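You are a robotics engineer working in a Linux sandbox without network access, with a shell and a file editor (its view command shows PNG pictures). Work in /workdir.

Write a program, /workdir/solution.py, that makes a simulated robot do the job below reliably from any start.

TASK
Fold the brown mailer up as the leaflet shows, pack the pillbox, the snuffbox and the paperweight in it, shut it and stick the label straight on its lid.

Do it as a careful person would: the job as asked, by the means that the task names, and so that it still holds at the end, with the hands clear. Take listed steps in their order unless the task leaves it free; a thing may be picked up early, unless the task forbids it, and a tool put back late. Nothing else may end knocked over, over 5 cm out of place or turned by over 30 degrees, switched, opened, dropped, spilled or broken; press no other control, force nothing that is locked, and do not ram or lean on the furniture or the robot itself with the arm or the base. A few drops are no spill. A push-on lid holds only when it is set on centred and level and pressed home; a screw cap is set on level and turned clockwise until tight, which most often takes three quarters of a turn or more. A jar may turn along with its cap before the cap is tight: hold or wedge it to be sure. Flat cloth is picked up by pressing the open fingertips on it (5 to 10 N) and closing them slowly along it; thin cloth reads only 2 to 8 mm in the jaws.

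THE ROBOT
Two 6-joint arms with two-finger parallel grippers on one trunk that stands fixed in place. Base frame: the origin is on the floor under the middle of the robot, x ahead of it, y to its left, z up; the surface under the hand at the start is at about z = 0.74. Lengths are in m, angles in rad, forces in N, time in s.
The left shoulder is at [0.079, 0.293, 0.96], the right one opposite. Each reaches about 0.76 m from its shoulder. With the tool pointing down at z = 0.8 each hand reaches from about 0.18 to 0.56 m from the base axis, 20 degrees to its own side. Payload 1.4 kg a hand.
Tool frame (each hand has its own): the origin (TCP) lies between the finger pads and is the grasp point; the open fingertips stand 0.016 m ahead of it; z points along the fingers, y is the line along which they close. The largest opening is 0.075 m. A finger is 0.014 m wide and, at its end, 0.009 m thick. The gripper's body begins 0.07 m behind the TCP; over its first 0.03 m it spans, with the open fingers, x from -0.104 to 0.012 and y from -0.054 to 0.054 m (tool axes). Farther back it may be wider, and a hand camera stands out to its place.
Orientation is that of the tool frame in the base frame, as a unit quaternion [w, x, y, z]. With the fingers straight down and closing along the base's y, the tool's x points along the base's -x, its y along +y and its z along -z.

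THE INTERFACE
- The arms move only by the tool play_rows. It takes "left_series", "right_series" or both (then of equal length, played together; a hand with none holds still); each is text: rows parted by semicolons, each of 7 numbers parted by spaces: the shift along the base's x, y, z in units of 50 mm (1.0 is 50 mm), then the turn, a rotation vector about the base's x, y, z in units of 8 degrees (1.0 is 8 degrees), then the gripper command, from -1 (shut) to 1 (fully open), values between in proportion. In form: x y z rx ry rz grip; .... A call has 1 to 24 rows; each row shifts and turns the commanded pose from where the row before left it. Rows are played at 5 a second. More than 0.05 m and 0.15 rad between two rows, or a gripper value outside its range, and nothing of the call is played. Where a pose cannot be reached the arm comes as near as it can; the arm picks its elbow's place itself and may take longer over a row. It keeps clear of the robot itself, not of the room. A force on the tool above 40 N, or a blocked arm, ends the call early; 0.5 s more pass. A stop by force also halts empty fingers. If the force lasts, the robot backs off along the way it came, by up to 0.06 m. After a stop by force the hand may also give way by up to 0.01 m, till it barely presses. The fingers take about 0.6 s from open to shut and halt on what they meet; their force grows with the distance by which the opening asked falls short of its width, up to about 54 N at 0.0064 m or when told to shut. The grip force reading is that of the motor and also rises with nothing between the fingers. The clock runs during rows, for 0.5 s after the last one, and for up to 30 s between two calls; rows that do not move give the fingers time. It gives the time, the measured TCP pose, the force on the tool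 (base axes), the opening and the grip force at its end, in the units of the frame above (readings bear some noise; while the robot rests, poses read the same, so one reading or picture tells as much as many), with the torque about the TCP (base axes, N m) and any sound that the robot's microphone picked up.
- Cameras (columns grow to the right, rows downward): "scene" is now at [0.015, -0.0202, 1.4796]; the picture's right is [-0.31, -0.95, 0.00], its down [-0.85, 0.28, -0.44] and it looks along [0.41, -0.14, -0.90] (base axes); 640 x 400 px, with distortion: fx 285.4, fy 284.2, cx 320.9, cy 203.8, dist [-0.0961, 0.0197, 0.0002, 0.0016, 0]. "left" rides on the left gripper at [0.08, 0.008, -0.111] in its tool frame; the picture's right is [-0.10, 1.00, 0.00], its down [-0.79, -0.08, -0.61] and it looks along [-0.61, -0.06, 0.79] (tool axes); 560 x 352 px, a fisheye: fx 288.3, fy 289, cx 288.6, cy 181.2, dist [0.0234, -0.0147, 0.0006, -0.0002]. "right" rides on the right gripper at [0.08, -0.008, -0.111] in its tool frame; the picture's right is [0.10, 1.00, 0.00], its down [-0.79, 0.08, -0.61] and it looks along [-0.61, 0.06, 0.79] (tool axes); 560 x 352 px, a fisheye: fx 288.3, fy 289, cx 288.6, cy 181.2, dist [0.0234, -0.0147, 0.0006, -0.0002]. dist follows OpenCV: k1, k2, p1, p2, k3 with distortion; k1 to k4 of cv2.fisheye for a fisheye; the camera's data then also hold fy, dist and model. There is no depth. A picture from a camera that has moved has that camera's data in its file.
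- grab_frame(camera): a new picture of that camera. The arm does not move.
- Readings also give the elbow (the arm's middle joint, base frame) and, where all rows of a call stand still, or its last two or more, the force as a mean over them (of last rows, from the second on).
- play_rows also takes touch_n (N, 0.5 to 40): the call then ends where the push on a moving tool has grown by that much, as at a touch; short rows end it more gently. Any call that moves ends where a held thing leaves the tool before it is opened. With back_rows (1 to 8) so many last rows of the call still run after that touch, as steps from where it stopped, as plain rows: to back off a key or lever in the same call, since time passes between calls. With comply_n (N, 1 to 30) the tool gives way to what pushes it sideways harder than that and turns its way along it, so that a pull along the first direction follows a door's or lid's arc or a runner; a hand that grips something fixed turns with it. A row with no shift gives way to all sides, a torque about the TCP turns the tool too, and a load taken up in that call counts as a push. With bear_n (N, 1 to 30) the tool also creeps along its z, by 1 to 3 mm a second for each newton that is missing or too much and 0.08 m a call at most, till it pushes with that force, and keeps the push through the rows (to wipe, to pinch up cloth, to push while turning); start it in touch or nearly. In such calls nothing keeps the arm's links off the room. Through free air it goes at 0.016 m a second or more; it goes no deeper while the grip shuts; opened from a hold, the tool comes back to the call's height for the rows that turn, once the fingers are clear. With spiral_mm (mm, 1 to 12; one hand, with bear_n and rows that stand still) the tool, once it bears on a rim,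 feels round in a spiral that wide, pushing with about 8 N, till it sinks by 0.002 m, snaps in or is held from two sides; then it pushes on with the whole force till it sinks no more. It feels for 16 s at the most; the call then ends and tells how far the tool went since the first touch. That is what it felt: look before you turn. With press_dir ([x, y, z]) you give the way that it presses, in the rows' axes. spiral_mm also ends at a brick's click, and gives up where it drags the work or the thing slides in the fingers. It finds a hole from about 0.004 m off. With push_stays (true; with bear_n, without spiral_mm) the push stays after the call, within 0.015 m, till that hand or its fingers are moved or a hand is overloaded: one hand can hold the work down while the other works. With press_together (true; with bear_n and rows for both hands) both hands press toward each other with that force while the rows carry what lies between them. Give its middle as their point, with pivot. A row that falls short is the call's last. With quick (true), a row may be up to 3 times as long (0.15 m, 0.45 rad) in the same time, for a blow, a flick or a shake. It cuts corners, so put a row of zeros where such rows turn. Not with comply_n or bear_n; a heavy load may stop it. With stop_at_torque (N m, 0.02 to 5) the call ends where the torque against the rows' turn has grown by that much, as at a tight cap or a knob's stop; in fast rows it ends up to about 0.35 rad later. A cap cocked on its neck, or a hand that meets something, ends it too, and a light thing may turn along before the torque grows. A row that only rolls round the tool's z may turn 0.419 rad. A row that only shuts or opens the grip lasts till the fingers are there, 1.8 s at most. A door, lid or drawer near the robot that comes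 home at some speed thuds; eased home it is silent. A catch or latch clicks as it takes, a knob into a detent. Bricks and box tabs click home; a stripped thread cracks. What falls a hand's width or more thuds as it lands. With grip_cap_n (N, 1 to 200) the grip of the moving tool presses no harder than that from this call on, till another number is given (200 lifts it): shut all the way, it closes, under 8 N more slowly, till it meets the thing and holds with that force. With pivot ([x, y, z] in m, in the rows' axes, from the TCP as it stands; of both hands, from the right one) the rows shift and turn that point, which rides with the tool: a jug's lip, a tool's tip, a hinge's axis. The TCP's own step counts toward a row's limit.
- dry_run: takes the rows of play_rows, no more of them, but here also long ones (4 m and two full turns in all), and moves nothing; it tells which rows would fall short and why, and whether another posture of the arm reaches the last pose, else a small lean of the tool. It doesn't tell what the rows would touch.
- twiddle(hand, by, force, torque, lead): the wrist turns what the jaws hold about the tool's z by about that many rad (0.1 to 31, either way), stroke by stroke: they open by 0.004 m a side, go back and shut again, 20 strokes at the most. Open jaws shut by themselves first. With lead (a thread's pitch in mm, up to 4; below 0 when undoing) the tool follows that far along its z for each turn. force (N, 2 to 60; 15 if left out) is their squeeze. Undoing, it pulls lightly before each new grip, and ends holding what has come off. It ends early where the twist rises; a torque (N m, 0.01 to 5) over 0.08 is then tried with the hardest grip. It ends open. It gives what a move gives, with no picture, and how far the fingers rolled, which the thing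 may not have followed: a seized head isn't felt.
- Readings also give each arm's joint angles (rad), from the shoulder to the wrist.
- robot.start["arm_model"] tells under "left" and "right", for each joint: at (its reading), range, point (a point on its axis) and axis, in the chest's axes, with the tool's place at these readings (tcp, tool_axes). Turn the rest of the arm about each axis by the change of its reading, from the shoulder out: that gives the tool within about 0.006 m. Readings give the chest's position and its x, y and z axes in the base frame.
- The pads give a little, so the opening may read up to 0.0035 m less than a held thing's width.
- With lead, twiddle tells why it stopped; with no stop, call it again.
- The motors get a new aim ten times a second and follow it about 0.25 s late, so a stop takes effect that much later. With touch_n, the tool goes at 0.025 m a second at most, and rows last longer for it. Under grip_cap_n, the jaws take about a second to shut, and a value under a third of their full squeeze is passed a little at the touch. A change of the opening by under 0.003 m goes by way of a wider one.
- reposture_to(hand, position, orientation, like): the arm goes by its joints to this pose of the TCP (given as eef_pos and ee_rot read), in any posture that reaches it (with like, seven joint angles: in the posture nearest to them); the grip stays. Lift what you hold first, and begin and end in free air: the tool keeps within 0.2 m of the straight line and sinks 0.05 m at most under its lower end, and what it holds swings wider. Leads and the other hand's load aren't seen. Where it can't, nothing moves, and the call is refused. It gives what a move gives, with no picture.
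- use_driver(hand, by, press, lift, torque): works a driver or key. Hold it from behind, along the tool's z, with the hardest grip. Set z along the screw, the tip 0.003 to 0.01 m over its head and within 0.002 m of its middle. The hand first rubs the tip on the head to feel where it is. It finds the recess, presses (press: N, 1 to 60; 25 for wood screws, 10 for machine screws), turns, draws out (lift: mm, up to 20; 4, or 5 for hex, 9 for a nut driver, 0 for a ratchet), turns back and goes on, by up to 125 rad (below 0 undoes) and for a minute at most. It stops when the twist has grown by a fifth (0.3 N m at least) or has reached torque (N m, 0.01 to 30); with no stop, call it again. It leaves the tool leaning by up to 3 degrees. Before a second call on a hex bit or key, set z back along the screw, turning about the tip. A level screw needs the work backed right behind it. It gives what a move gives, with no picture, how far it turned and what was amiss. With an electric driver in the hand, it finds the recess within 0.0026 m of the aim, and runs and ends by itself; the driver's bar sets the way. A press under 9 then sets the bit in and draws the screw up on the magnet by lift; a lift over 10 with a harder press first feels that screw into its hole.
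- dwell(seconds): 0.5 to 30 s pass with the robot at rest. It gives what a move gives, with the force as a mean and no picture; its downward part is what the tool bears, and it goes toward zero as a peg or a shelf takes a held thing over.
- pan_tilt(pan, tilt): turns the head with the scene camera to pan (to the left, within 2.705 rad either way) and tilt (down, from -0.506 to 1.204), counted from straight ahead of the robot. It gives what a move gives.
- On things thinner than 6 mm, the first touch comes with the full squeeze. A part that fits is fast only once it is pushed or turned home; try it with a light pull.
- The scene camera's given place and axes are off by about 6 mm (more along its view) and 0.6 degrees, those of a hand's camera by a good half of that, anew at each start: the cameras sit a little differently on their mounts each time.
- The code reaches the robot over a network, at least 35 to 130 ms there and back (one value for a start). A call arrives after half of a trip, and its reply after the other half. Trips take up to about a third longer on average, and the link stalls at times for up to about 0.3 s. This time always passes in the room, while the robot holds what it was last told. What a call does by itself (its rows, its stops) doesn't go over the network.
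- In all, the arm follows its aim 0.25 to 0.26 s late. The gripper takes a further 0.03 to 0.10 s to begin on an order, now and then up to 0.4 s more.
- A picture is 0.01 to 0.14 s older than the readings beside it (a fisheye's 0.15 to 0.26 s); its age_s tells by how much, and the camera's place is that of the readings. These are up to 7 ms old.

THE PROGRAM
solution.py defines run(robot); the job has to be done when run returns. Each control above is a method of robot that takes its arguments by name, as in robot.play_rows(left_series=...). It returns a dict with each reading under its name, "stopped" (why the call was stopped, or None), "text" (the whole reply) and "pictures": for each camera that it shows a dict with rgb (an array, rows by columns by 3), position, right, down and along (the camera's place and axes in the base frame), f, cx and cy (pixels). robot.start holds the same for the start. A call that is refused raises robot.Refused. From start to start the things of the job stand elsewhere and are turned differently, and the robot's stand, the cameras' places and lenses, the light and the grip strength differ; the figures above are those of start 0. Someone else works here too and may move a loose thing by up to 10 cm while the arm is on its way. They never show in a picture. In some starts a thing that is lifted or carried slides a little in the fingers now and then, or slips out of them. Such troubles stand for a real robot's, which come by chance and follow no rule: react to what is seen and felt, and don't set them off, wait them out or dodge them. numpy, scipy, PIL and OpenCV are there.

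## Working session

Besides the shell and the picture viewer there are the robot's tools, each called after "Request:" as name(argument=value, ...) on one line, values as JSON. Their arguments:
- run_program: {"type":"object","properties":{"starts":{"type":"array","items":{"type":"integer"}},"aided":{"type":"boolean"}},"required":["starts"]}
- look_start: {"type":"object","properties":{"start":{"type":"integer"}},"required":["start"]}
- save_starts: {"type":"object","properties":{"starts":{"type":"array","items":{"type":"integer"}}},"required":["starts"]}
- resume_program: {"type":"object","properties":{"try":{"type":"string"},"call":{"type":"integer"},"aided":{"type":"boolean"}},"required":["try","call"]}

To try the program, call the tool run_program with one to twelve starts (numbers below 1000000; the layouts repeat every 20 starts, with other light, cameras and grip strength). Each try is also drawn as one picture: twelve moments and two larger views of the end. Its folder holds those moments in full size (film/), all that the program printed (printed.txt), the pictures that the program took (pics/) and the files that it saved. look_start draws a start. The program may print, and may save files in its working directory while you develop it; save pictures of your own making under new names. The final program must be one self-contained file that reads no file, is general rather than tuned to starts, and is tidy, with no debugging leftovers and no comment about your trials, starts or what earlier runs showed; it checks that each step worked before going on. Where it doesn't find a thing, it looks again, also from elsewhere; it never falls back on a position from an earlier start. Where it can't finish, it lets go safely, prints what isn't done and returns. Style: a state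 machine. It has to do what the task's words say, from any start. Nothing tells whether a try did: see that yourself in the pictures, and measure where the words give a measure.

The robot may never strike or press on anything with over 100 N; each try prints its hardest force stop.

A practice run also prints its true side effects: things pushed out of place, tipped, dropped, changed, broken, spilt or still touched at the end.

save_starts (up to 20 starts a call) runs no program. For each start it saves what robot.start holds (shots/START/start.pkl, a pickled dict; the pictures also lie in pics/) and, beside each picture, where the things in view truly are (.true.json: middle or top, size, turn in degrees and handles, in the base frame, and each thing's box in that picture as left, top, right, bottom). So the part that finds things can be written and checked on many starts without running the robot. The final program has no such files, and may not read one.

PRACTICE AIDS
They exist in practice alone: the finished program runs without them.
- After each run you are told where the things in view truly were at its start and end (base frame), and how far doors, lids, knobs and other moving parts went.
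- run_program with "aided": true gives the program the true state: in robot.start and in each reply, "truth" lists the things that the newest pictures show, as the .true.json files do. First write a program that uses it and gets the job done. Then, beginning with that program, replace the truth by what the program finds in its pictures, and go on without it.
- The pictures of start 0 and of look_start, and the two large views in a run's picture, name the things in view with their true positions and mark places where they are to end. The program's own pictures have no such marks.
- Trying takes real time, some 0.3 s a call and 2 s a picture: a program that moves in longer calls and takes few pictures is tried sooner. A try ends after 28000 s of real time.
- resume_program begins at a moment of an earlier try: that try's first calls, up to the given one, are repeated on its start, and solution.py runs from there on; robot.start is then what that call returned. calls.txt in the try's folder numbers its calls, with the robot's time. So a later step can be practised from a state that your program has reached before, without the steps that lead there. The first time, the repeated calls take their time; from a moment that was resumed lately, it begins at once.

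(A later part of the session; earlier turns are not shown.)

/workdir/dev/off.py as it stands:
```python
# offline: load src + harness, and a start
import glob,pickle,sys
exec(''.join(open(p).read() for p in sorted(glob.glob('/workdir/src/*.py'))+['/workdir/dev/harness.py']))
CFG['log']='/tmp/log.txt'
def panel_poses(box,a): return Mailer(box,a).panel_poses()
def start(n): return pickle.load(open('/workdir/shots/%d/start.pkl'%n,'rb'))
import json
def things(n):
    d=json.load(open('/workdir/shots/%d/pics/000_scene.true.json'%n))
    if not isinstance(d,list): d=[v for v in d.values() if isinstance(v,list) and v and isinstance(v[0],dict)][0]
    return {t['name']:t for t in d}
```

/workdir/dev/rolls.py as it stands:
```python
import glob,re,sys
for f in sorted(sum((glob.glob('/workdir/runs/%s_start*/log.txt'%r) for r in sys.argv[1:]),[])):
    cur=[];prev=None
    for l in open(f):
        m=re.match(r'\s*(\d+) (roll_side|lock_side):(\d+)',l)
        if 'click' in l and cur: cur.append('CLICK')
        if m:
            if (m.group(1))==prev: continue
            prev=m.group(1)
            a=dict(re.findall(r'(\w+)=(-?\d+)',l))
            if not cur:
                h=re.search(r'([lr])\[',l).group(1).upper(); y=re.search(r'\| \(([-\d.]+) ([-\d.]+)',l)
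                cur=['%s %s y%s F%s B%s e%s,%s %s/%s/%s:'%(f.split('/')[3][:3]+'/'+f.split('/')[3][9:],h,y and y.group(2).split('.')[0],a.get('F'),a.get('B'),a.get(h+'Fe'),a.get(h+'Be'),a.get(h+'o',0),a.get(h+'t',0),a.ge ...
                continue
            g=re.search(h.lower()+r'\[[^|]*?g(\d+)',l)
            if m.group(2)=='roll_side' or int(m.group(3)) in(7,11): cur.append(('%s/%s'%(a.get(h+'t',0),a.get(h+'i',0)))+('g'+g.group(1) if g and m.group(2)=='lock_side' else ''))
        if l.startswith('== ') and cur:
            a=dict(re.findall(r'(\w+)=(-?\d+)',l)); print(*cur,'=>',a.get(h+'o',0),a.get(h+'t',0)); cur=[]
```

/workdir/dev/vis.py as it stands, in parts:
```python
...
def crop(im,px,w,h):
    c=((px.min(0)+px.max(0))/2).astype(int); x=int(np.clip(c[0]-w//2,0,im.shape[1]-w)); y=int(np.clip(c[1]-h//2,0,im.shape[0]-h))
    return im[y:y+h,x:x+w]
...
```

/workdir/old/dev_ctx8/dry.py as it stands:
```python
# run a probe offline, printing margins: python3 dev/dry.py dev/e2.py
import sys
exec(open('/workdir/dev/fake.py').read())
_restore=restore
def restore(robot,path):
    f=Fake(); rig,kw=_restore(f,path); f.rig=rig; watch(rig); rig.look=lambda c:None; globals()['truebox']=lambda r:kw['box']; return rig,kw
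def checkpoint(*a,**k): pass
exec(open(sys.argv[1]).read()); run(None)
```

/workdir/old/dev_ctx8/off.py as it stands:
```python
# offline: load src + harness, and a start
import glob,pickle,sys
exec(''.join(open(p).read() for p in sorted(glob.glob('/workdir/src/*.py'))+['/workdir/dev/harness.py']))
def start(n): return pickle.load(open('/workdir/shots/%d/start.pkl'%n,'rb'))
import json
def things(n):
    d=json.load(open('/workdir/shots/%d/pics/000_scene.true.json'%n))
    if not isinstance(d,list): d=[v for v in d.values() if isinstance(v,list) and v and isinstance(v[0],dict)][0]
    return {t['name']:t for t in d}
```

```bash
cd /workdir; cat dev/replay.py dev/mont.py dev/fake.py; cat dev/dry.py
```

```text
# python3 dev/replay.py RUN START [clicks...] : perception of a clean run, replayed on its pictures
import glob,pickle,sys,json
from PIL import Image
exec(''.join(open(p).read() for p in sorted(glob.glob('/workdir/src/*.py'))+['/workdir/dev/harness.py']))
CFG['log']='/tmp/log_p.txt'; CFG['snap']=False
class Over(BaseException): pass
class Replay:
    Refused=KeyboardInterrupt
    def __init__(s,run,n,clicks):
        s.start=pickle.load(open('/workdir/shots/%d/start.pkl'%n,'rb')); s.files=sorted(f for f in glob.glob('/workdir/runs/%s/pics/*.png'%run) if '/000_' not in f); s.k=0; s.clicks=clicks; s.n=0
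    def dry_run(s,**k): return {'text':'ok'}
    def grab_frame(s,camera):
        if s.k>=len(s.files) or camera not in s.files[s.k].split('/')[-1]: print('flow differs at',s.files[s.k:s.k+1],camera); raise Over
        f=s.files[s.k]; s.k+=1; d=json.load(open(f[:-3]+'json')); d['rgb']=np.array(Image.open(f).convert('RGB')); s.n=int(f.split('/')[-1].split('_')[0]); return {'pictures':{camera:d}}
    def play_rows(s,**k):
        r=dict(s.rig.reply); r['stopped']=None; nxt=int(s.files[min(s.k,len(s.files)-1)].split('/')[-1].split('_')[0]); r['text']='click' if nxt in s.clicks else ''
        for h in HANDS:
            q=s.rig.row[h].joints; T=s.rig.arms[h].read_pose(q)*TIP.inverse(); x,y,z,w=Rotation.from_matrix(T.R).as_quat()
            r[h+'_eef_pos']=T.p; r[h+'_ee_rot']=[w,x,y,z]; r[h+'_joint angles']=np.insert(q,2,0); r[h+'_finger_gap']=s.rig.row[h].gap
        return r
    def dwell(s,**k): return s.rig.reply
    def pan_tilt(s,**k): return s.rig.reply
def replay(run,n,clicks=(),until=9999):
    global holds,fit_mailer
    holds=lambda *a:True
    f=Replay(run,n,clicks); job=Job(f); rig=f.rig=job.rig
    def fit_mailer(views,before,expected,fixed):
        m,q=_fit_mailer(views,before,expected,fixed); print('   ',f.n,'q%d'%q,fmt_angles({n:v for n,v in m.angles.items() if abs(v)>3 and n not in fixed}),fmt_pose(m.pose)); return m,q
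    state=job.find_blank
    try:
        while state and f.n<until:
            k=f.k; name=state.__name__; state=state()
            if f.k>k and name in('calibrate',):
                for h,a in rig.arms.items():
                    if a.sightings: print(h,len(a.sightings),'res',a.calibrate().round(2),'mount',(a.given_mount.step_to(a.mount)*([1000]*3+[57.3]*3)).round(1),'err',(a.errors[:12]*([1000]*3+[57.3]*9)).round(1))
            elif f.k>k: print(name,end=' ')
    except Over: pass
    return job,f
if __name__=='__main__': replay(sys.argv[1],int(sys.argv[2]),[int(a) for a in sys.argv[3:]])
import sys,glob
from PIL import Image,ImageDraw
d,cam,lo,hi,box,cols,scale=sys.argv[1],sys.argv[2],int(sys.argv[3]),int(sys.argv[4]),eval(sys.argv[5]),int(sys.argv[6]),float(sys.argv[7])
fs=[f for f in sorted(glob.glob('runs/%s/pics/*_%s.png'%(d,cam))) if lo<=int(f.split('/')[-1].split('_')[0])<=hi]
w,h=int((box[2]-box[0])*scale),int((box[3]-box[1])*scale)
M=Image.new('RGB',(w*cols,h*((len(fs)+cols-1)//cols)))
for k,f in enumerate(fs):
    im=Image.open(f).convert('RGB').crop(box).resize((w,h),Image.LANCZOS); ImageDraw.Draw(im).text((2,2),f.split('/')[-1][:-4],fill=(255,255,0)); M.paste(im,(k%cols*w,k//cols*h))
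M.save('/tmp/mont.png'); print(M.size,len(fs))
exec(open('/workdir/dev/geo.py').read())
class Fake:
    "offline robot: follows commands exactly"
    Refused=KeyboardInterrupt
    def dry_run(s,**k): return {'text':'every row is in reach'}
    def __init__(s): s.start=S0; s.rig=None; s.verbose=False
    def play_rows(s,**k):
        if s.verbose:
            for a,b in k.items(): print(a); print(np.array([[float(x) for x in r.split()] for r in b.split(';')])*[50,50,50,8,8,8,1])
        r=dict(s.rig.reply); r['stopped']=None; r['text']='click'
        for h in HANDS:
            q=s.rig.row[h].joints; T=s.rig.arms[h].read_pose(q)*TIP.inverse(); x,y,z,w=Rotation.from_matrix(T.R).as_quat()
            r[h+'_eef_pos']=T.p; r[h+'_ee_rot']=[w,x,y,z]; r[h+'_joint angles']=np.insert(q,2,0); r[h+'_finger_gap']=s.rig.row[h].gap
        return r
    def dwell(s,**k): return s.rig.reply
    def pan_tilt(s,**k): return s.rig.reply
def fake(path):
    f=Fake(); rig,kw=restore(f,path); f.rig=rig; return rig,kw,f
def blockm(hand,q,gap):
    pose=ARMS[hand].read_pose(q); L=links(hand,q)
    return min(min((block_d(T.apply(p.pts)).min()*1000-20,n) for n,T,p in hand_pieces(pose,gap)),((block_d(L[7:,:3])-L[7:,3]).min()*1000-20,'link'))
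SCENE=[None]; TOUCH=[()]
def watch(rig,every=2):
    "print worst margins of each play"
    orig=rig.play
    def play(rows,**k):
        n=max(len(r) for r in rows.values()); R={h:(rows[h]+[rows[h][-1]]*n)[:n] if h in rows else [rig.row[h]]*n for h in HANDS}
        W={}
        def note(k,v,i):
            if k not in W or v[0]<W[k][0]: W[k]=(v[0],'%s@%d/%d'%(v[1],i,n))
        for i in sorted(set(list(range(0,n,every))+[n-1])):
            C={}
            for h in HANDS:
                r=R[h][i]; tip,P,A=rig.arms[h].chain(r.joints); d=np.c_[np.cross(A,tip.p-P),A]@r.push/JOINT_STIFFNESS; C[h]=r.joints+d/max(1,np.abs(d).max()/MOST_LEAD)
            for h in rows:
                r=R[h][i]; lim=rig.arms[h].limits; m=np.minimum(C[h]-lim[:,0],lim[:,1]-C[h])
                note(h[0]+'.lim',(np.degrees(m.min()),'j%d'%(m.argmin()+1)),i); note(h[0]+'.block',blockm(h,C[h],r.gap),i)
                o=OTHER[h]; sc=SCENE[0](i/max(n-1,1)) if callable(SCENE[0]) else SCENE[0] or Scene(Pose.level(2,0,0),{})
                c,_=clear(h,rig.arms[h].true_pose(r.joints),r.gap,sc,TOUCH[0],r.joints)
                note(h[0]+'.table',c['table'],i)
                if SCENE[0]: note(h[0]+'.card',c['card'],i)
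            c,_=clear('left',ARMS['left'].read_pose(C['left']),R['left'][i].gap,Scene(Pose.level(2,0,0),{}),(),C['left'],('right',ARMS['right'].read_pose(C['right']),R['right'][i].gap,C['right']))
            note('other',c['other'],i)
            l,r=R['left'][i],R['right'][i]; c,_=clear('left',rig.arms['left'].true_pose(l.joints),l.gap,Scene(Pose.level(2,0,0),{}),(),l.joints,('right',rig.arms['right'].true_pose(r.joints),r.gap,r.joints)); note('real',(c['other'][0]+15,c['other'][1]),i)
        import inspect; print('%-16s'%'<'.join(f.function[:9] for f in inspect.stack()[1:3]),fmt({k:v for k,v in W.items() if v[0]<(12 if 'lim' in k or 'card' in k else 25)}))
        return orig(rows,**k)
    rig.play=play
Spy.__getattr__=lambda s,name:getattr(s.r,name)
EMPTY=Scene(Pose.level(2,0,0),{})
def cmdq(h,leg,q=None):
    q=ARMS[h].solve(leg.pose,ARMS[h].home if q is None else q,true=False)[0]; tip,P,A=ARMS[h].chain(q)
    return q,q+np.c_[np.cross(A,tip.p-P),A]@(NO_PUSH if leg.push is None else leg.push)/JOINT_STIFFNESS
def pair(l,r):
    "real and commanded clearance of two legs (left, right)"
    (ql,cl),(qr,cr)=cmdq('left',l),cmdq('right',r); gl,gr=l.gap or 0,r.gap or 0
    f=lambda a,b:clear('left',ARMS['left'].read_pose(a),gl,EMPTY,(),a,('right',ARMS['right'].read_pose(b),gr,b))[0]['other'][0]+15
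    return f(ql,qr),f(cl,cr)
def solo(h,leg,sc,touch=()):
    q,c=cmdq(h,leg); o,_=clear(h,leg.pose,leg.gap or 0,sc,touch,q); o['block']=blockm(h,c,leg.gap or 0); return o
# whole job offline on a layout: python3 dev/dry.py N [middle] ; prints tight margins
import sys
exec(open('/workdir/dev/fake.py').read())
CFG['snap']=False
def dry(n,middle=None,verbose=True,state='find_label',stop=None,every=3,prep=None):
    T=things(n); f=Fake(); f.start=start(n); job=Job(f); rig=f.rig=job.rig; JOB[0]=job; rig.look=lambda *a,**k:None
    m=T['brown mailer']; W=dict(m=Mailer(Pose.level(*m['centre'][:2],m['yaw']+90)),spots={k:Pose.level(*T[k]['centre'][:2],T[k]['yaw']) for k in THINGS},
        label=Pose.level(*T['label']['centre'][:2],T['label']['yaw']+90,LABEL_Z),held=None)
    job.mailer=W['m']; job.label=W['label']; G=globals(); saved={k:G[k] for k in('slide_box','drag_blank','drag_box','carry','pick')}
    for k in('slide_box','drag_blank','drag_box'):
        def w(rig,box,goal,*a,k=k): saved[k](rig,box,goal,*a); W['m']=Mailer(goal,W['m'].angles)
        G[k]=w
    def pick_(rig,spot,grasp):
        W['held']=min(W['spots'],key=lambda k:np.linalg.norm(W['spots'][k].p-spot)); W['g']=grasp; G['holds']=lambda *a:True
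        if verbose: print('  pick',W['held'],spot*1000,grasp)
        return saved['pick'](rig,spot,grasp)
    def carry_(rig,grasp,way):
        r=saved['carry'](rig,grasp,way); p=(way[-1]*Pose((0,0,-0.006))).p; s=W['spots'][W['held']]
        W['spots'][W['held']]=Pose.level(*p[:2],s.yaw+np.degrees(np.arctan2(-way[-1].R[0,1],way[-1].R[1,1]))-W['g'].yaw); return r
    G['pick'],G['carry']=pick_,carry_
    class E(Eyes):
        def survey(s,mailer,expected,fixed): W['m']=W['m'].folded(expected); s.watch(mailer.pose); return W['m']
        def label_on_lid(s,box): return Pose()
        def glance(s,m,*a): s.rig.fly({'left':watch_pose(m.pose,'left')},OPENING); return m.pose
    class V: pass
    G['find_thing']=lambda v,n,*a:(W['spots'][n],1); G['find_label']=lambda *a:(W['label'],1); G['fit_label']=lambda v,l:(l,1)
    sw=rig.swing
    def swing(h,goal,gap=None,after=None):
        r=sw(h,goal,gap,after); d=rig.turn_joints(h,goal,0,after or rig.row[h])
        if len(r)!=len(d) and verbose: print('    detour',W['state'],sys._getframe(1).f_code.co_name,h,len(d),len(r))
        return r
    rig.swing=swing
    job.eyes=E(rig); orig=rig.play; out=[]; seen=set(); low={h:[] for h in HANDS}; feeder=W['label']*Pose((0.0453,0,-0.0375))
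    def play(rows,*a,**k):
        N=max(len(r) for r in rows.values()); R={h:(rows[h]+[rows[h][-1]]*N)[:N] if h in rows else [rig.row[h]]*N for h in HANDS}; M={}
        fr=sys._getframe(1)
        while fr.f_code.co_name in('move','grip','stroke','play','approach'): fr=fr.f_back
        name=fr.f_code.co_name; tag='%s/%s:%d'%(W['state'],name,fr.f_lineno-fr.f_code.co_firstlineno)
        def note(k,v,w=''):
            if k not in M or v<M[k][0]: M[k]=(v,w)
        sc=Scene(W['m'].pose,W['m'].angles)
        for i in sorted(set(list(range(0,N,every))+[N-1])):
            C={}
            for h in HANDS:
                r=R[h][i]; tip,P,A=rig.arms[h].chain(r.joints); d=np.c_[np.cross(A,tip.p-P),A]@r.push/JOINT_STIFFNESS; C[h]=r.joints+d/max(1,np.abs(d).max()/MOST_LEAD)
            for h in rows:
                r=R[h][i]; lim=rig.arms[h].limits; mm=np.minimum(C[h]-lim[:,0],lim[:,1]-C[h]); note(h[0]+'.lim',np.degrees(mm.min())*2+12*(mm.argmin()==5),'j%d'%(mm.argmin()+1)); note(h[0]+'.block',*blockm(h,C[h],r.gap))
                pose=rig.arms[h].true_pose(r.joints); pcs=hand_pieces(pose,r.gap); P=np.vstack([T_.apply(p.pts) for _,T_,p in pcs]); L=links(h,r.joints)
                low[h].append((tag,P[P[:,2]<0.83],W['m'].pose))
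                note(h[0]+'.table',min(T_.apply(p.v)[:,2].min() for n_,T_,p in pcs if n_ not in('tip','finger'))*1000-740)
                if name!='take_label': note(h[0]+'.feeder',min((np.abs(feeder.local(P))-(.06,.059,.0375)).max(axis=1).min(),((np.abs(feeder.local(L[:,:3]))-(.06,.059,.0375)).max(axis=1)-L[:,3]).min())*1000)
                for k_,s in W['spots'].items():
                    if name not in('pick','carry') or k_!=W['held']:
                        if W['state'] not in('turn_box','place_box') and not inside(s.p,W['m'].pose): note(h[0]+'.'+k_,np.maximum(np.linalg.norm((P-s.p)[:,:2],axis=1)-.022,P[:,2]-.763).min()*1000)
                if name in SWINGS or (name,fr.f_lineno-fr.f_code.co_firstlineno) in SWINGS: note(h[0]+'.card',*clear(h,pose,r.gap,sc,(),r.joints)[0]['card'])
            l,r=R['left'][i],R['right'][i]
            if np.linalg.norm(rig.arms['left'].read_pose(l.joints).p-rig.arms['right'].read_pose(r.joints).p)<0.33:
                for nm,a_,b_ in (('cmd',C['left'],C['right']),('real',l.joints,r.joints)):
                    c=clear('left',ARMS['left'].read_pose(a_),l.gap,EMPTY,(),a_,('right',ARMS['right'].read_pose(b_),r.gap,b_))[0]['other']; note(nm,c[0]+15,c[1])
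        t={k:v for k,v in M.items() if v[0]<(7 if 'card' in k else 12) and not (k[1:]=='.card' and (name in('block_box','unblock_box') or v[0]>=0 and (W['state']=='fold_sides' or name=='carry')))}
        if tag in seen: t={}
        seen.add(tag) if t and name not in('pick','carry','look_closely') else 0
        if t: out.append((tag,t)); verbose and print('%-38s'%tag,fmt(t))
        return orig(rows,*a,**k)
    rig.play=play; W['state']='park'; park(rig)
    if prep: prep(job,W)
    try:
        while state and state!=stop:
            W['state']=state; nxt=getattr(job,state)(); state=nxt and nxt.__name__
            if middle is not None: job.middle=middle
    except Failure as e: print('FAILURE',state,e)
    G.update(saved); print('layout',n,'middle %.3f'%job.middle,job.hold,job.to_do)
    return out,low,job
SWINGS={'watch','widen_slot','park','hold_down','find_things','look_closely','look_at_label','find_label','leave_floor','block_box','unblock_box','carry','pack','stick_label'}
if __name__=='__main__' and len(sys.argv)>1 and sys.argv[0].endswith('dry.py'):
    out,low,job=dry(int(sys.argv[1]),float(sys.argv[2]) if len(sys.argv)>2 else None)
    pickle.dump(low,open('/tmp/low%s.pkl'%sys.argv[1],'wb'))
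```

```bash
cd /workdir; ls runs/097_start1019/pics | grep png | tr '\n' ' '; echo; sed -n 195,300p runs/097_start1019/calls.txt | tr '\n' ';'; python3 dev/replay.py 097_start1019 1019 2>&1 | head -40
```

```text
000_left.png 000_right.png 000_scene.png 003_scene.png 007_left.png 010_left.png 014_left.png 017_left.png 021_left.png 024_left.png 028_left.png 032_left.png 036_scene.png 039_right.png 043_right.png 046_right.png 050_right.png 054_right.png 057_right.png 061_right.png 065_right.png 069_scene.png 071_scene.png 073_scene.png 076_left.png 089_scene.png 093_left.png 105_scene.png 108_left.png 122_scene.png 124_scene.png 126_left.png 127_right.png 133_scene.png 135_left.png 136_right.png 151_scene.png 153_left.png 154_right.png 165_scene.png 167_left.png 168_right.png 174_scene.png 176_left.png 177_right.png 194_scene.png 196_left.png 197_right.png 209_scene.png 211_left.png 212_right.png 228_scene.png 230_left.png 231_right.png 247_scene.png 249_left.png 250_right.png 262_scene.png 264_left.png 265_right.png 275_scene.png 277_left.png 278_right.png 288_scene.png 290_left.png 291_right.png 303_scene.png 305_left.png 306_right.png 327_scene.png 329_left.png 330_right.png 332_scene.png 334_left.png 335_right.png 341_scene.png 343_left.png 344_right.png 355_scene.png 357_left.png 358_right.png 379_scene.png 381_left.png 382_right.png 384_scene.png 386_left.png 387_right.png 393_scene.png 395_left.png 396_right.png 407_scene.png 409_left.png 410_right.png 434_scene.png 436_left.png 437_right.png 448_scene.png 450_left.png 451_right.png 471_scene.png 473_left.png 474_right.png 480_scene.png 482_left.png 483_right.png 494_scene.png 496_left.png 497_right.png 517_scene.png 519_left.png 520_right.png 
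195 371.7 s play_rows;196 371.8 s grab_frame;197 371.9 s grab_frame;198 378.3 s play_rows;199 382.4 s play_rows;200 386.7 s play_rows;201 392.3 s dwell;202 394.7 s play_rows;203 396.3 s play_rows;204 399.1 s play_rows;205 403.2 s play_rows;206 408.7 s dwell;207 411.1 s play_rows;208 413.1 s play_rows;209 415.5 s play_rows;210 418.8 s play_rows;211 418.8 s grab_frame;212 419.6 s play_rows;213 419.6 s grab_frame;214 419.7 s grab_frame;215 425.7 s play_rows;216 427.9 s play_rows;217 429.4 s play_rows;218 430.8 s play_rows;219 434.1 s play_rows;220 435.8 s play_rows;221 437.8 s play_rows;222 439.6 s play_rows;223 443.0 s play_rows;224 445.1 s play_rows;225 445.1 s grab_frame;226 445.9 s play_rows;227 446.0 s grab_frame;228 446.1 s grab_frame;229 452.6 s play_rows;230 454.6 s play_rows;231 458.2 s play_rows;232 460.6 s play_rows;233 462.7 s dwell;234 464.3 s play_rows;235 467.7 s play_rows;236 470.0 s play_rows;237 470.0 s grab_frame;238 470.8 s play_rows;239 470.9 s grab_frame;240 471.0 s grab_frame;241 477.1 s play_rows;242 479.8 s play_rows;243 480.7 s play_rows;244 485.5 s play_rows;245 488.0 s dwell;246 490.6 s play_rows;247 494.2 s play_rows;248 496.5 s play_rows;249 496.6 s grab_frame;250 497.4 s play_rows;251 497.4 s grab_frame;252 497.5 s grab_frame;253 503.9 s play_rows;254 506.2 s play_rows;255 507.6 s play_rows;256 509.0 s play_rows;257 512.1 s play_rows;258 513.7 s play_rows;259 515.7 s play_rows;260 517.6 s play_rows;261 521.0 s play_rows;262 523.1 s play_rows;263 523.1 s grab_frame;264 523.9 s play_rows;265 523.9 s grab_frame;266 524.0 s grab_frame;267 530.5 s play_rows;268 533.4 s play_rows;269 537.7 s play_rows;270 542.2 s dwell;271 543.4 s play_rows;272 544.7 s play_rows;273 545.4 s play_rows;274 549.1 s play_rows;275 550.3 s play_rows;276 551.1 s play_rows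;277 551.9 s play_rows;278 552.6 s play_rows;279 553.4 s play_rows;280 554.2 s play_rows;281 555.9 s play_rows;282 556.9 s play_rows;283 557.9 s play_rows;284 559.2 s play_rows;285 561.3 s play_rows;286 561.4 s grab_frame;287 562.2 s play_rows;288 562.2 s grab_frame;289 562.3 s grab_frame;290 566.1 s play_rows;291 566.2 s grab_frame;292 567.0 s play_rows;293 567.0 s grab_frame;294 567.1 s grab_frame;295 572.7 s play_rows;296 573.7 s play_rows;297 576.8 s play_rows;298 579.0 s play_rows;299 581.7 s play_rows;300 581.7 s grab_frame;find_blank left 8 res [0.6 0.9 1.  0.2 0.9 0.6 0.6 0.7] mount [-2.6  1.4  4.2 -0.1 -0.  -0. ] err [11.   4.9 -3.6  0.2 -0.9 -0.2  0.3 -0.2  0.7  2.   0.5  0.8]
left 8 res [0.6 0.9 1.  0.2 0.9 0.6 0.6 0.7] mount [-2.6  1.4  4.2 -0.1 -0.  -0. ] err [11.   4.9 -3.6  0.2 -0.9 -0.2  0.3 -0.2  0.7  2.   0.5  0.8]
right 8 res [0.5 1.  0.7 0.4 0.8 0.6 0.6 0.8] mount [ 3.1 -0.9 -0.5  0.2 -0.  -0.3] err [15.   4.3 -3.1 -0.3 -0.7 -0.  -0.1 -0.3  0.7  3.2  0.  -2.4]
find_label clear_table clear_table clear_table     127 q214  (316.0 -77.3 8.7)
clear_table     136 q218  (299.6 -12.8 2.5)
centre_blank     154 q199 B=27 (299.2 -12.6 2.5)
lift_back_wall     168 q221 B=93 lid=8 LBe=-23 RBe=-22 (300.3 -13.6 2.9)
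raise_back_wall     177 q228 B=91 lid=6 LBe=-23 RBe=-22 (412.3 -1.5 0.3)
make_room     197 q229 F=50 B=77 lid=5 LBe=-20 RBe=-19 (411.9 -1.9 0.1)
lift_front_wall     212 q314 F=85 B=77 lid=4 LFe=-6 LBe=-19 RFe=-7 RBe=-18 (412.0 -1.7 0.2)
raise_front_wall     231 q331 F=79 B=83 lid=7 LFe=-6 LBe=-18 RFe=91 RBe=88 (411.8 -0.9 0.3)
fold_ears     250 q355 F=80 B=81 lid=6 LFe=90 LBe=90 RFe=91 RBe=88 (411.1 -1.8 0.2)
fold_ears     265 q354 F=85 B=91 lid=6 (411.3 -1.2 0.4)
fold_sides     278 q350 F=85 B=91 lid=6 Rt=5 Ri=13 (412.6 -1.8 0.7)
fold_sides     291 q332 F=85 B=84 lid=5 Ro=42 Rt=23 Ri=-4 (415.7 0.4 2.3)
fold_sides     306 q338 F=86 B=93 lid=6 Ro=42 Rt=23 Ri=-5 (416.0 0.2 2.3)
fold_sides     330 q275 F=84 B=84 lid=-5 tuck=-22 Ro=39 Rt=48 Ri=17 (429.5 91.0 -5.6)
    335 q322 F=83 B=80 tuck=-20 Ro=40 Rt=41 Ri=24 (429.8 91.3 -5.5)
fold_sides     344 q320 F=85 B=79 tuck=-18 Lw=-3 Ro=39 Rt=40 Ri=24 (413.3 4.0 -0.1)
fold_sides     358 q323 F=85 B=93 lid=7 tuck=-14 Lw=-5 Ro=39 Rt=40 Ri=24 (413.3 3.6 -0.1)
fold_sides     382 q239 F=83 B=87 lid=-9 tuck=-22 Lw=-6 Rw=68 Ro=40 Rt=46 Ri=37 (444.7 88.4 -16.1)
    387 q314 F=83 B=82 lid=-8 tuck=-21 Lw=-7 Rw=68 Ro=40 Rt=34 Ri=49 (445.5 89.5 -16.2)
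fold_sides     396 q303 F=85 B=82 lid=-5 tuck=-21 Lw=-7 Rw=67 Ro=39 Rt=34 Ri=48 (412.5 1.2 0.1)
fold_sides     410 q327 F=86 B=85 tuck=-17 Lw=-8 Rw=66 Ro=41 Rt=33 Ri=48 (412.6 0.2 0.3)
fold_sides     437 q329 F=84 B=75 tuck=-16 Lw=-8 Rw=64 Ro=51 Rt=24 Ri=15 (433.4 7.8 -3.5)
fold_sides     451 q338 F=86 B=72 lid=5 tuck=-14 Lw=-7 Rw=64 Ro=51 Rt=24 Ri=15 (433.0 8.3 -3.5)
fold_sides     474 q364 F=85 B=73 lid=8 tuck=-13 Lw=-5 Rw=62 Ro=51 Rt=31 Ri=70 (443.3 4.0 -8.1)
fold_sides     483 q372 F=86 B=73 lid=10 tuck=-11 Lw=-4 Rw=62 Ro=51 Rt=31 Ri=70 (412.4 1.1 -0.2)
fold_sides     497 q373 F=86 B=73 lid=10 tuck=-10 Lw=-4 Rw=63 Ro=51 Rt=31 Ri=70 (412.2 1.6 -0.1)
fold_sides     520 q362 F=84 B=78 lid=12 tuck=-7 Rw=63 Ro=40 Rt=29 Ri=85 (428.8 19.0 -4.9)
fold_sides Traceback (most recent call last):
  File "/workdir/dev/replay.py", line 39, in <module>
    if __name__=='__main__': replay(sys.argv[1],int(sys.argv[2]),[int(a) for a in sys.argv[3:]])
                             ~~~~~~^^^^^^^^^^^^^^^^^^^^^^^^^^^^^^^^^^^^^^^^^^^^^^^^^^^^^^^^^^^^^
  File "/workdir/dev/replay.py", line 32, in replay
    k=f.k; name=state.__name__; state=state()
                                      ~~~~~^^
  File "<string>", line 2434, in fold_sides
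  File "<string>", line 2244, in attempt
Failure: could not roll in the right wall
```

View /workdir/runs/097_start1019/film.png

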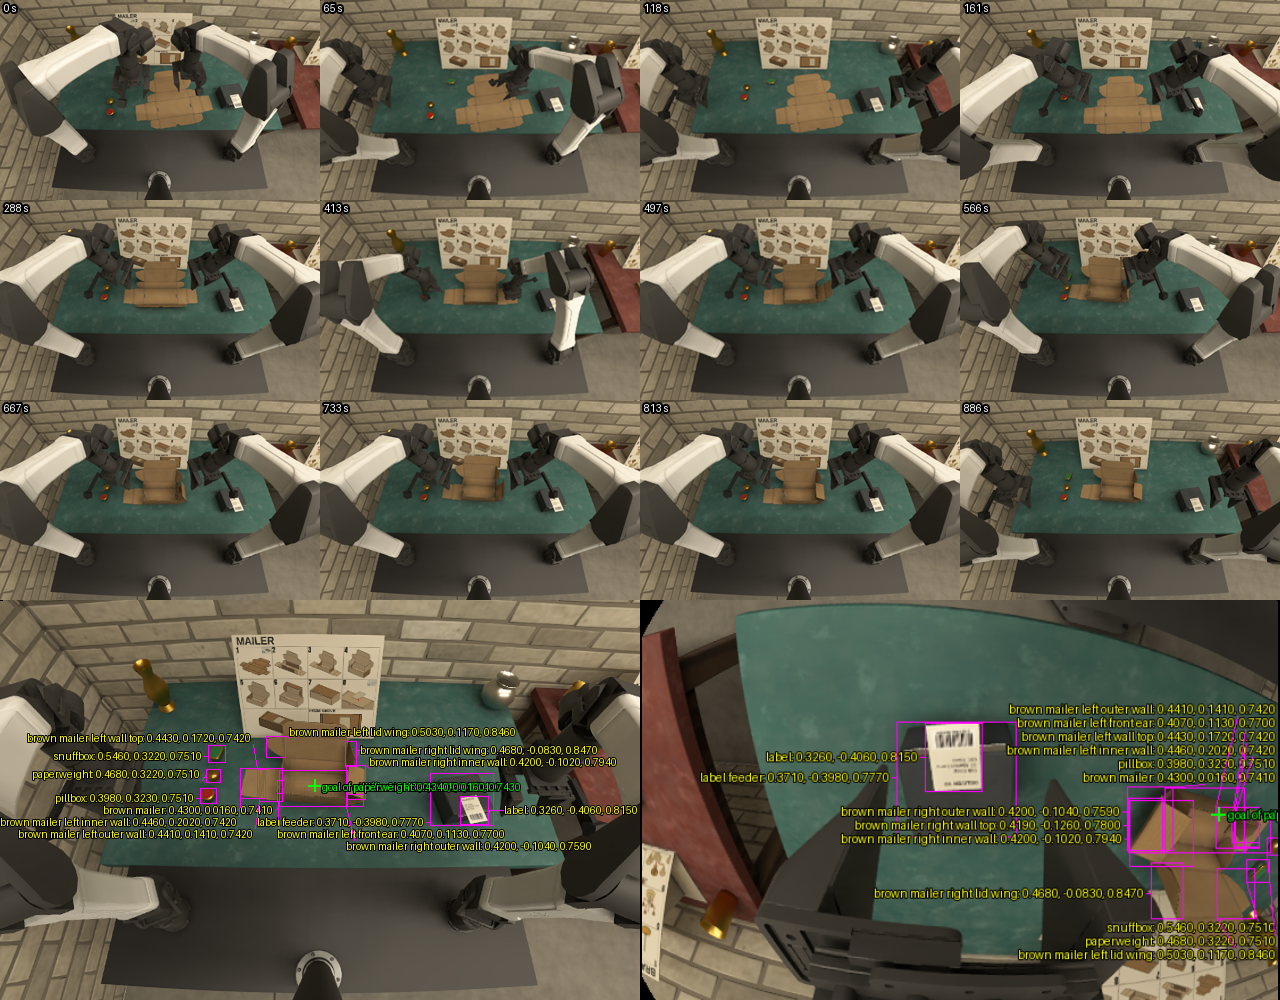

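```bash
cd /workdir; python3 - <<'E'
from PIL import Image
d='runs/097_start1019/pics/'
fs=['303_scene','305_left','306_right','327_scene','329_left','330_right']
M=Image.new('RGB',(1800,800))
for k,f in enumerate(fs):
    im=Image.open(d+f+'.png').convert('RGB')
    if 'scene' in f: im=im.crop((170,40,470,240)).resize((600,400),Image.LANCZOS)
    else: im=im.resize((600,377),Image.LANCZOS)
    M.paste(im,(k%3*600,k//3*400))
M.save('/tmp/m.png')
E
```

```text
(no output)
```

View /tmp/m.png

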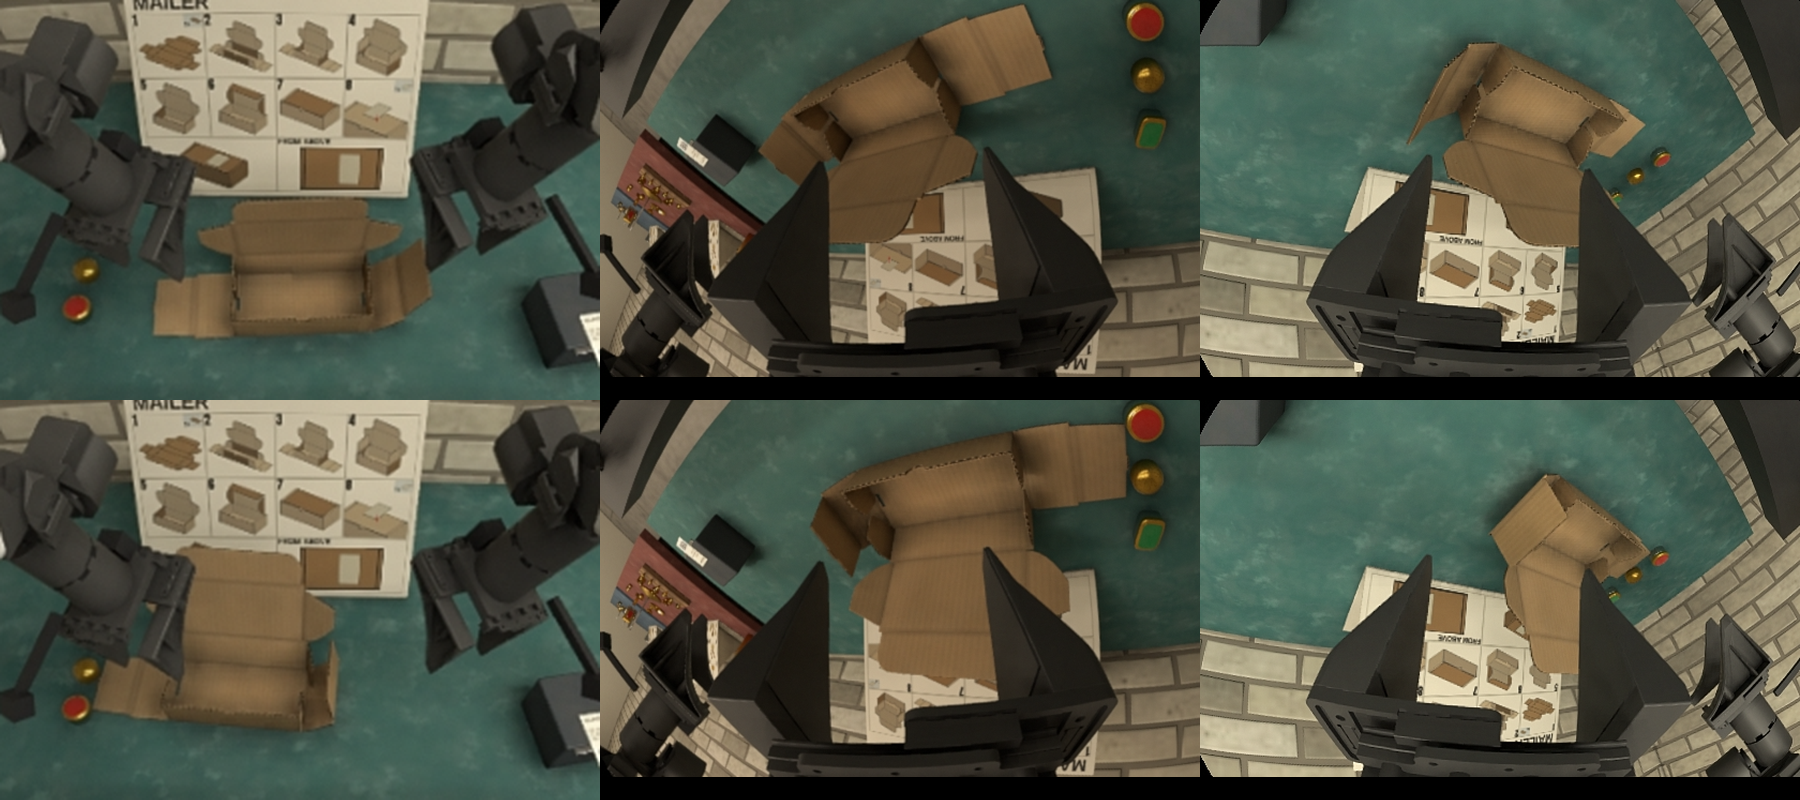

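```bash
cd /workdir; cat dev/geo.py; cat /tmp/rolls.py; ls dev
```

```text
# offline geometry: hands, arms, box, clearances, drawing
exec(open('/workdir/dev/off.py').read())
from scipy.spatial import ConvexHull
S0=start(16); ARMS={h:Arm(h,S0) for h in HANDS}
def boxpts(x,y,z): return np.array([(a,b,c) for a in x for b in y for c in z],float)
def cyl(cx,r,z0,z1): return np.array([(cx+r*np.cos(a),r*np.sin(a),z) for a in np.arange(8)*np.pi/4 for z in (z0,z1)])
class Piece:
    def __init__(s,pts,step=9):
        s.v=np.array(pts)*MM; h=ConvexHull(s.v); s.eq=np.unique(h.equations.round(6),axis=0); s.tri=h.simplices; s.n=h.equations[:,:3]
        P=[]
        for t in s.tri:
            for a,b in ((0,1),(1,2),(2,0)):
                A,B=s.v[t[a]],s.v[t[b]]; k=int(np.linalg.norm(B-A)/(step*MM))+1
                P+=list(A+(B-A)*np.linspace(0,1,k+1)[:,None])
        P=np.array(P); _,i=np.unique((P/(step*MM*0.8)).round(),axis=0,return_index=True); s.pts=np.vstack([P[i],s.v])
    def sdf(s,P): return (P@s.eq[:,:3].T+s.eq[:,3]).max(axis=1)
_f1=np.vstack([boxpts((-6,6),(0,7),(0,)),boxpts((-22,7),(0,8),(-21,))]); _f2=np.vstack([boxpts((-22,7),(0,8),(-21,)),boxpts((-72,11),(0,28),(-80,-86))])
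FING={s:[Piece(f*(1,s,1),6 if f is _f1 else 9) for f in (_f1,_f2)] for s in (1,-1)}
BODY={'body':Piece(boxpts((-104,12),(-54,54),(-86,-116)),12),'motor':Piece(cyl(-44,33,-116,-170),14),'cam':Piece(boxpts((62,98),(-22,22),(-108,-146)),12),'stalk':Piece(boxpts((-15,65),(-8,8),(-130,-146)),14)}
def hand_pieces(pose,gap):
    out=[(n,pose,p) for n,p in BODY.items()]
    for s in (1,-1):
        for k,p in enumerate(FING[s]): out.append((('tip','finger')[k],pose*Pose((0,s*gap/2,0)),p))
    return out
def links(hand,q):
    _,P,A=ARMS[hand].chain(q); out=[]
    for a,b,r in ((1,2,.042),(2,3,.038),(3,4,.038),(4,5,.035)):
        for t in np.linspace(0,1,7 if a<3 else 3): out.append(np.r_[P[a]+(P[b]-P[a])*t,r])
    d=A[4]*np.sign(A[4]@(P[4]-P[5]))
    out+=[np.r_[P[4]+d*t,0.036] for t in (0.025,0.05)]
    return np.array(out)
def _grid(o):
    c=(o[:,:2]*1000).astype(np.float32); lo,hi=c.min(0),c.max(0)
    G=[(u,v) for u in np.arange(lo[0]+3,hi[0],7) for v in np.arange(lo[1]+3,hi[1],7) if cv2.pointPolygonTest(c,(float(u),float(v)),False)>0]
    for a,b in zip(c,np.roll(c,1,0)): G+=list(a+(b-a)*np.linspace(0,1,int(np.linalg.norm(b-a)/4)+1,endpoint=False)[:,None])
    return np.c_[G,[1.4]*len(G)]*MM
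GRID={n:_grid(p.outline) for n,p in PANELS.items()}
class Scene:
    def __init__(s,box,angles):
        s.box,s.angles=box,angles; s.poses=panel_poses(box,angles)
        s.pts=np.vstack([s.poses[n].apply(g) for n,g in GRID.items()]); s.own=np.concatenate([[n]*len(g) for n,g in GRID.items()])
        s.up=s.pts[:,2]>TABLE_Z+0.004
def block_d(P): return np.maximum(P[:,0]-0.15,P[:,2]-0.84)
def clear(hand,pose,gap,scene,touch=(),q=None,other=None):
    "dict of clearances in mm; touch = panels the tips may touch"
    out={}
    q,miss=ARMS[hand].solve(pose,ARMS[hand].home if q is None else q,true=False)
    lim=ARMS[hand].limits; out['reach']=(-miss*1000-5 if miss>1e-3 else np.degrees(np.minimum(q-lim[:,0],lim[:,1]-q).min()),'j%d'%(np.minimum(q-lim[:,0],lim[:,1]-q).argmin()+1))
    pcs=hand_pieces(pose,gap); L=links(hand,q)
    P,own=scene.pts[scene.up],scene.own[scene.up]; free=~np.isin(own,list(touch)); best=(99,'')
    for n,T,p in pcs:
        sel=free if n=='tip' else slice(None)
        if len(P[sel]):
            d=p.sdf(T.local(P[sel]))*1000-1.4
            if n=='finger': d=d+np.where(free,0,4)
            i=d.argmin(); best=min(best,(d[i],n+'/'+own[sel][i]))
    if len(P):
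        d=(np.linalg.norm(P[::3,None]-L[:,:3],axis=2)-L[:,3]).min()*1000; best=min(best,(d,'link'))
    out['card']=best
    out['table']=min(((T.apply(p.v)[:,2].min()-TABLE_Z)*1000,n) for n,T,p in pcs if n not in('tip','finger'))
    out['block']=min(min((block_d(T.apply(p.pts)).min()*1000-12,n) for n,T,p in pcs),((block_d(L[7:,:3])-L[7:,3]).min()*1000-12,'link'))
    if other is not None:
        oh,opose,ogap,oq=other; opcs=hand_pieces(opose,ogap); OL=links(oh,oq); OP=np.vstack([T.apply(p.pts) for n,T,p in opcs]); MP=np.vstack([T.apply(p.pts) for n,T,p in pcs])
        b=min((p.sdf(T.local(OP)).min()*1000,n) for n,T,p in pcs)
        b=min(b,((np.linalg.norm(L[:,None,:3]-OL[:,:3],axis=2)-L[:,None,3]-OL[:,3]).min()*1000,'links'))
        b=min(b,((np.linalg.norm(OP[::2,None]-L[:,:3],axis=2)-L[:,3]).min()*1000,'link'),((np.linalg.norm(MP[::2,None]-OL[:,:3],axis=2)-OL[:,3]).min()*1000,'olink'))
        out['other']=(b[0]-15,b[1])
    return out,q
def fmt(c): return ' '.join('%s %d(%s)'%(k,v[0],v[1]) for k,v in c.items())
def draw(scene,hands,az,el,size=420,scale=850,centre=None):
    d=np.array([cosd(el)*cosd(az),cosd(el)*sind(az),-sind(el)]); r=np.array([sind(az),-cosd(az),0]); dn=np.cross(d,r)
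    c=scene.box.apply((0.02,0,0.08)) if centre is None else centre
    im=np.full((size,size,3),235,np.uint8); zb=np.full((size,size),1e9)
    def tri(V,col):
        X=np.c_[(V-c)@r*scale+size/2,(V-c)@dn*scale+size/2]; Z=(V-c)@d
        m=np.zeros((size,size),np.uint8); cv2.fillPoly(m,[np.round(X).astype(np.int32)],1); yy,xx=np.nonzero(m)
        if not len(xx): return
        k=np.linalg.lstsq(np.c_[X,np.ones(len(X))],Z,rcond=None)[0]; z=np.clip(k[0]*xx+k[1]*yy+k[2],Z.min(),Z.max()); ok=z<zb[yy,xx]
        zb[yy[ok],xx[ok]]=z[ok]; im[yy[ok],xx[ok]]=col
    tri(np.array([(0.17,-.5,.739),(0.7,-.5,.739),(0.7,.5,.739),(0.17,.5,.739)]),(150,190,180))
    for i,(n,p) in enumerate(PANELS.items()):
        T=scene.poses[n]; tri(T.apply(p.outline),np.array([225,180,110])*(0.6+0.3*abs(T.R[:,2]@unit((0.3,0.5,0.8)))+0.04*(i%3)))
    for h,pose,gap,q in hands:
        col=np.array((90,90,220) if h=='left' else (220,80,80))
        for n,T,p in hand_pieces(pose,gap):
            for t,nn in zip(p.tri,p.n):
                if (T.R@nn)@d<0: tri(T.apply(p.v[t]),col*(0.45+0.55*abs((T.R@nn)@unit((0.3,0.5,0.8)))))
        P=ARMS[h].chain(q)[1]; X=np.c_[(P-c)@r*scale+size/2,(P-c)@dn*scale+size/2]; cv2.polylines(im,[X.astype(np.int32)],False,col.tolist(),2)
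    return im
def sheet(frames,name='/workdir/v/geo.png',views=((0,30),(90,3),(0,89))):
    cv2.imwrite(name,np.vstack([np.hstack([draw(s,h,*v,size=330,scale=680) for s,h in frames]) for v in views])[...,::-1])
import re,glob
for f in sorted(glob.glob('/workdir/runs/09[6-9]_*/log.txt')):
    L=open(f).read().split('\n'); seen=None; out=[]
    for i,l in enumerate(L):
        if 'SEEN' in l:
            m=re.search(r'F=(\d+) B=(\d+)',l); seen=m and m.groups()
        if 'roll_side:5' in l:
            t=re.search(r'F=(\d+) B=(\d+)',l).groups(); hand=re.search(r'roll_side:5 +(\w)',l).group(1); click=False; n=0
            for k in L[i:]:
                click|='click' in k; n+='lock_side:11' in k
                if k.startswith('=='): break
            out.append('%s seen %s/%s true %s/%s %s%d'%(hand,*seen,*t,'OK' if click else 'FAIL',n))
    print(f.split('/')[3],' | '.join(out))
a2.py
build.py
c1.py
c2.py
cal.pkl
cal2.pkl
camx.py
drift.py
dry.py
e0.py
e1.py
e2.py
e3.py
ev.py
ev2.py
fake.py
fing.py
fing2.py
fing3.py
fit0.py
fit1.py
fit2.py
fit3.py
fit4.py
fit5.py
fit6.py
g1.py
g10.py
g11.py
g12.py
g13.py
g14.py
g15.py
g2.py
g3.py
g4.py
g5.py
g6.py
g7.py
g8.py
g9.py
geo.py
h_lid_088.py
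h_lid_091.py
harness.py
kin0.py
lg.sh
mont.py
off.py
opt.py
p1.py
p2.py
qs.py
reach.py
regress.py
replay.py
rolls.py
sites.py
solution_097.py
src_092
src_093
src_094
src_095
src_096
src_097
sub.py
t1.py
t2.py
th.py
top.py
truthgeo.py
vis.py
w1.py
w2.py
x1.py
x2.py
```

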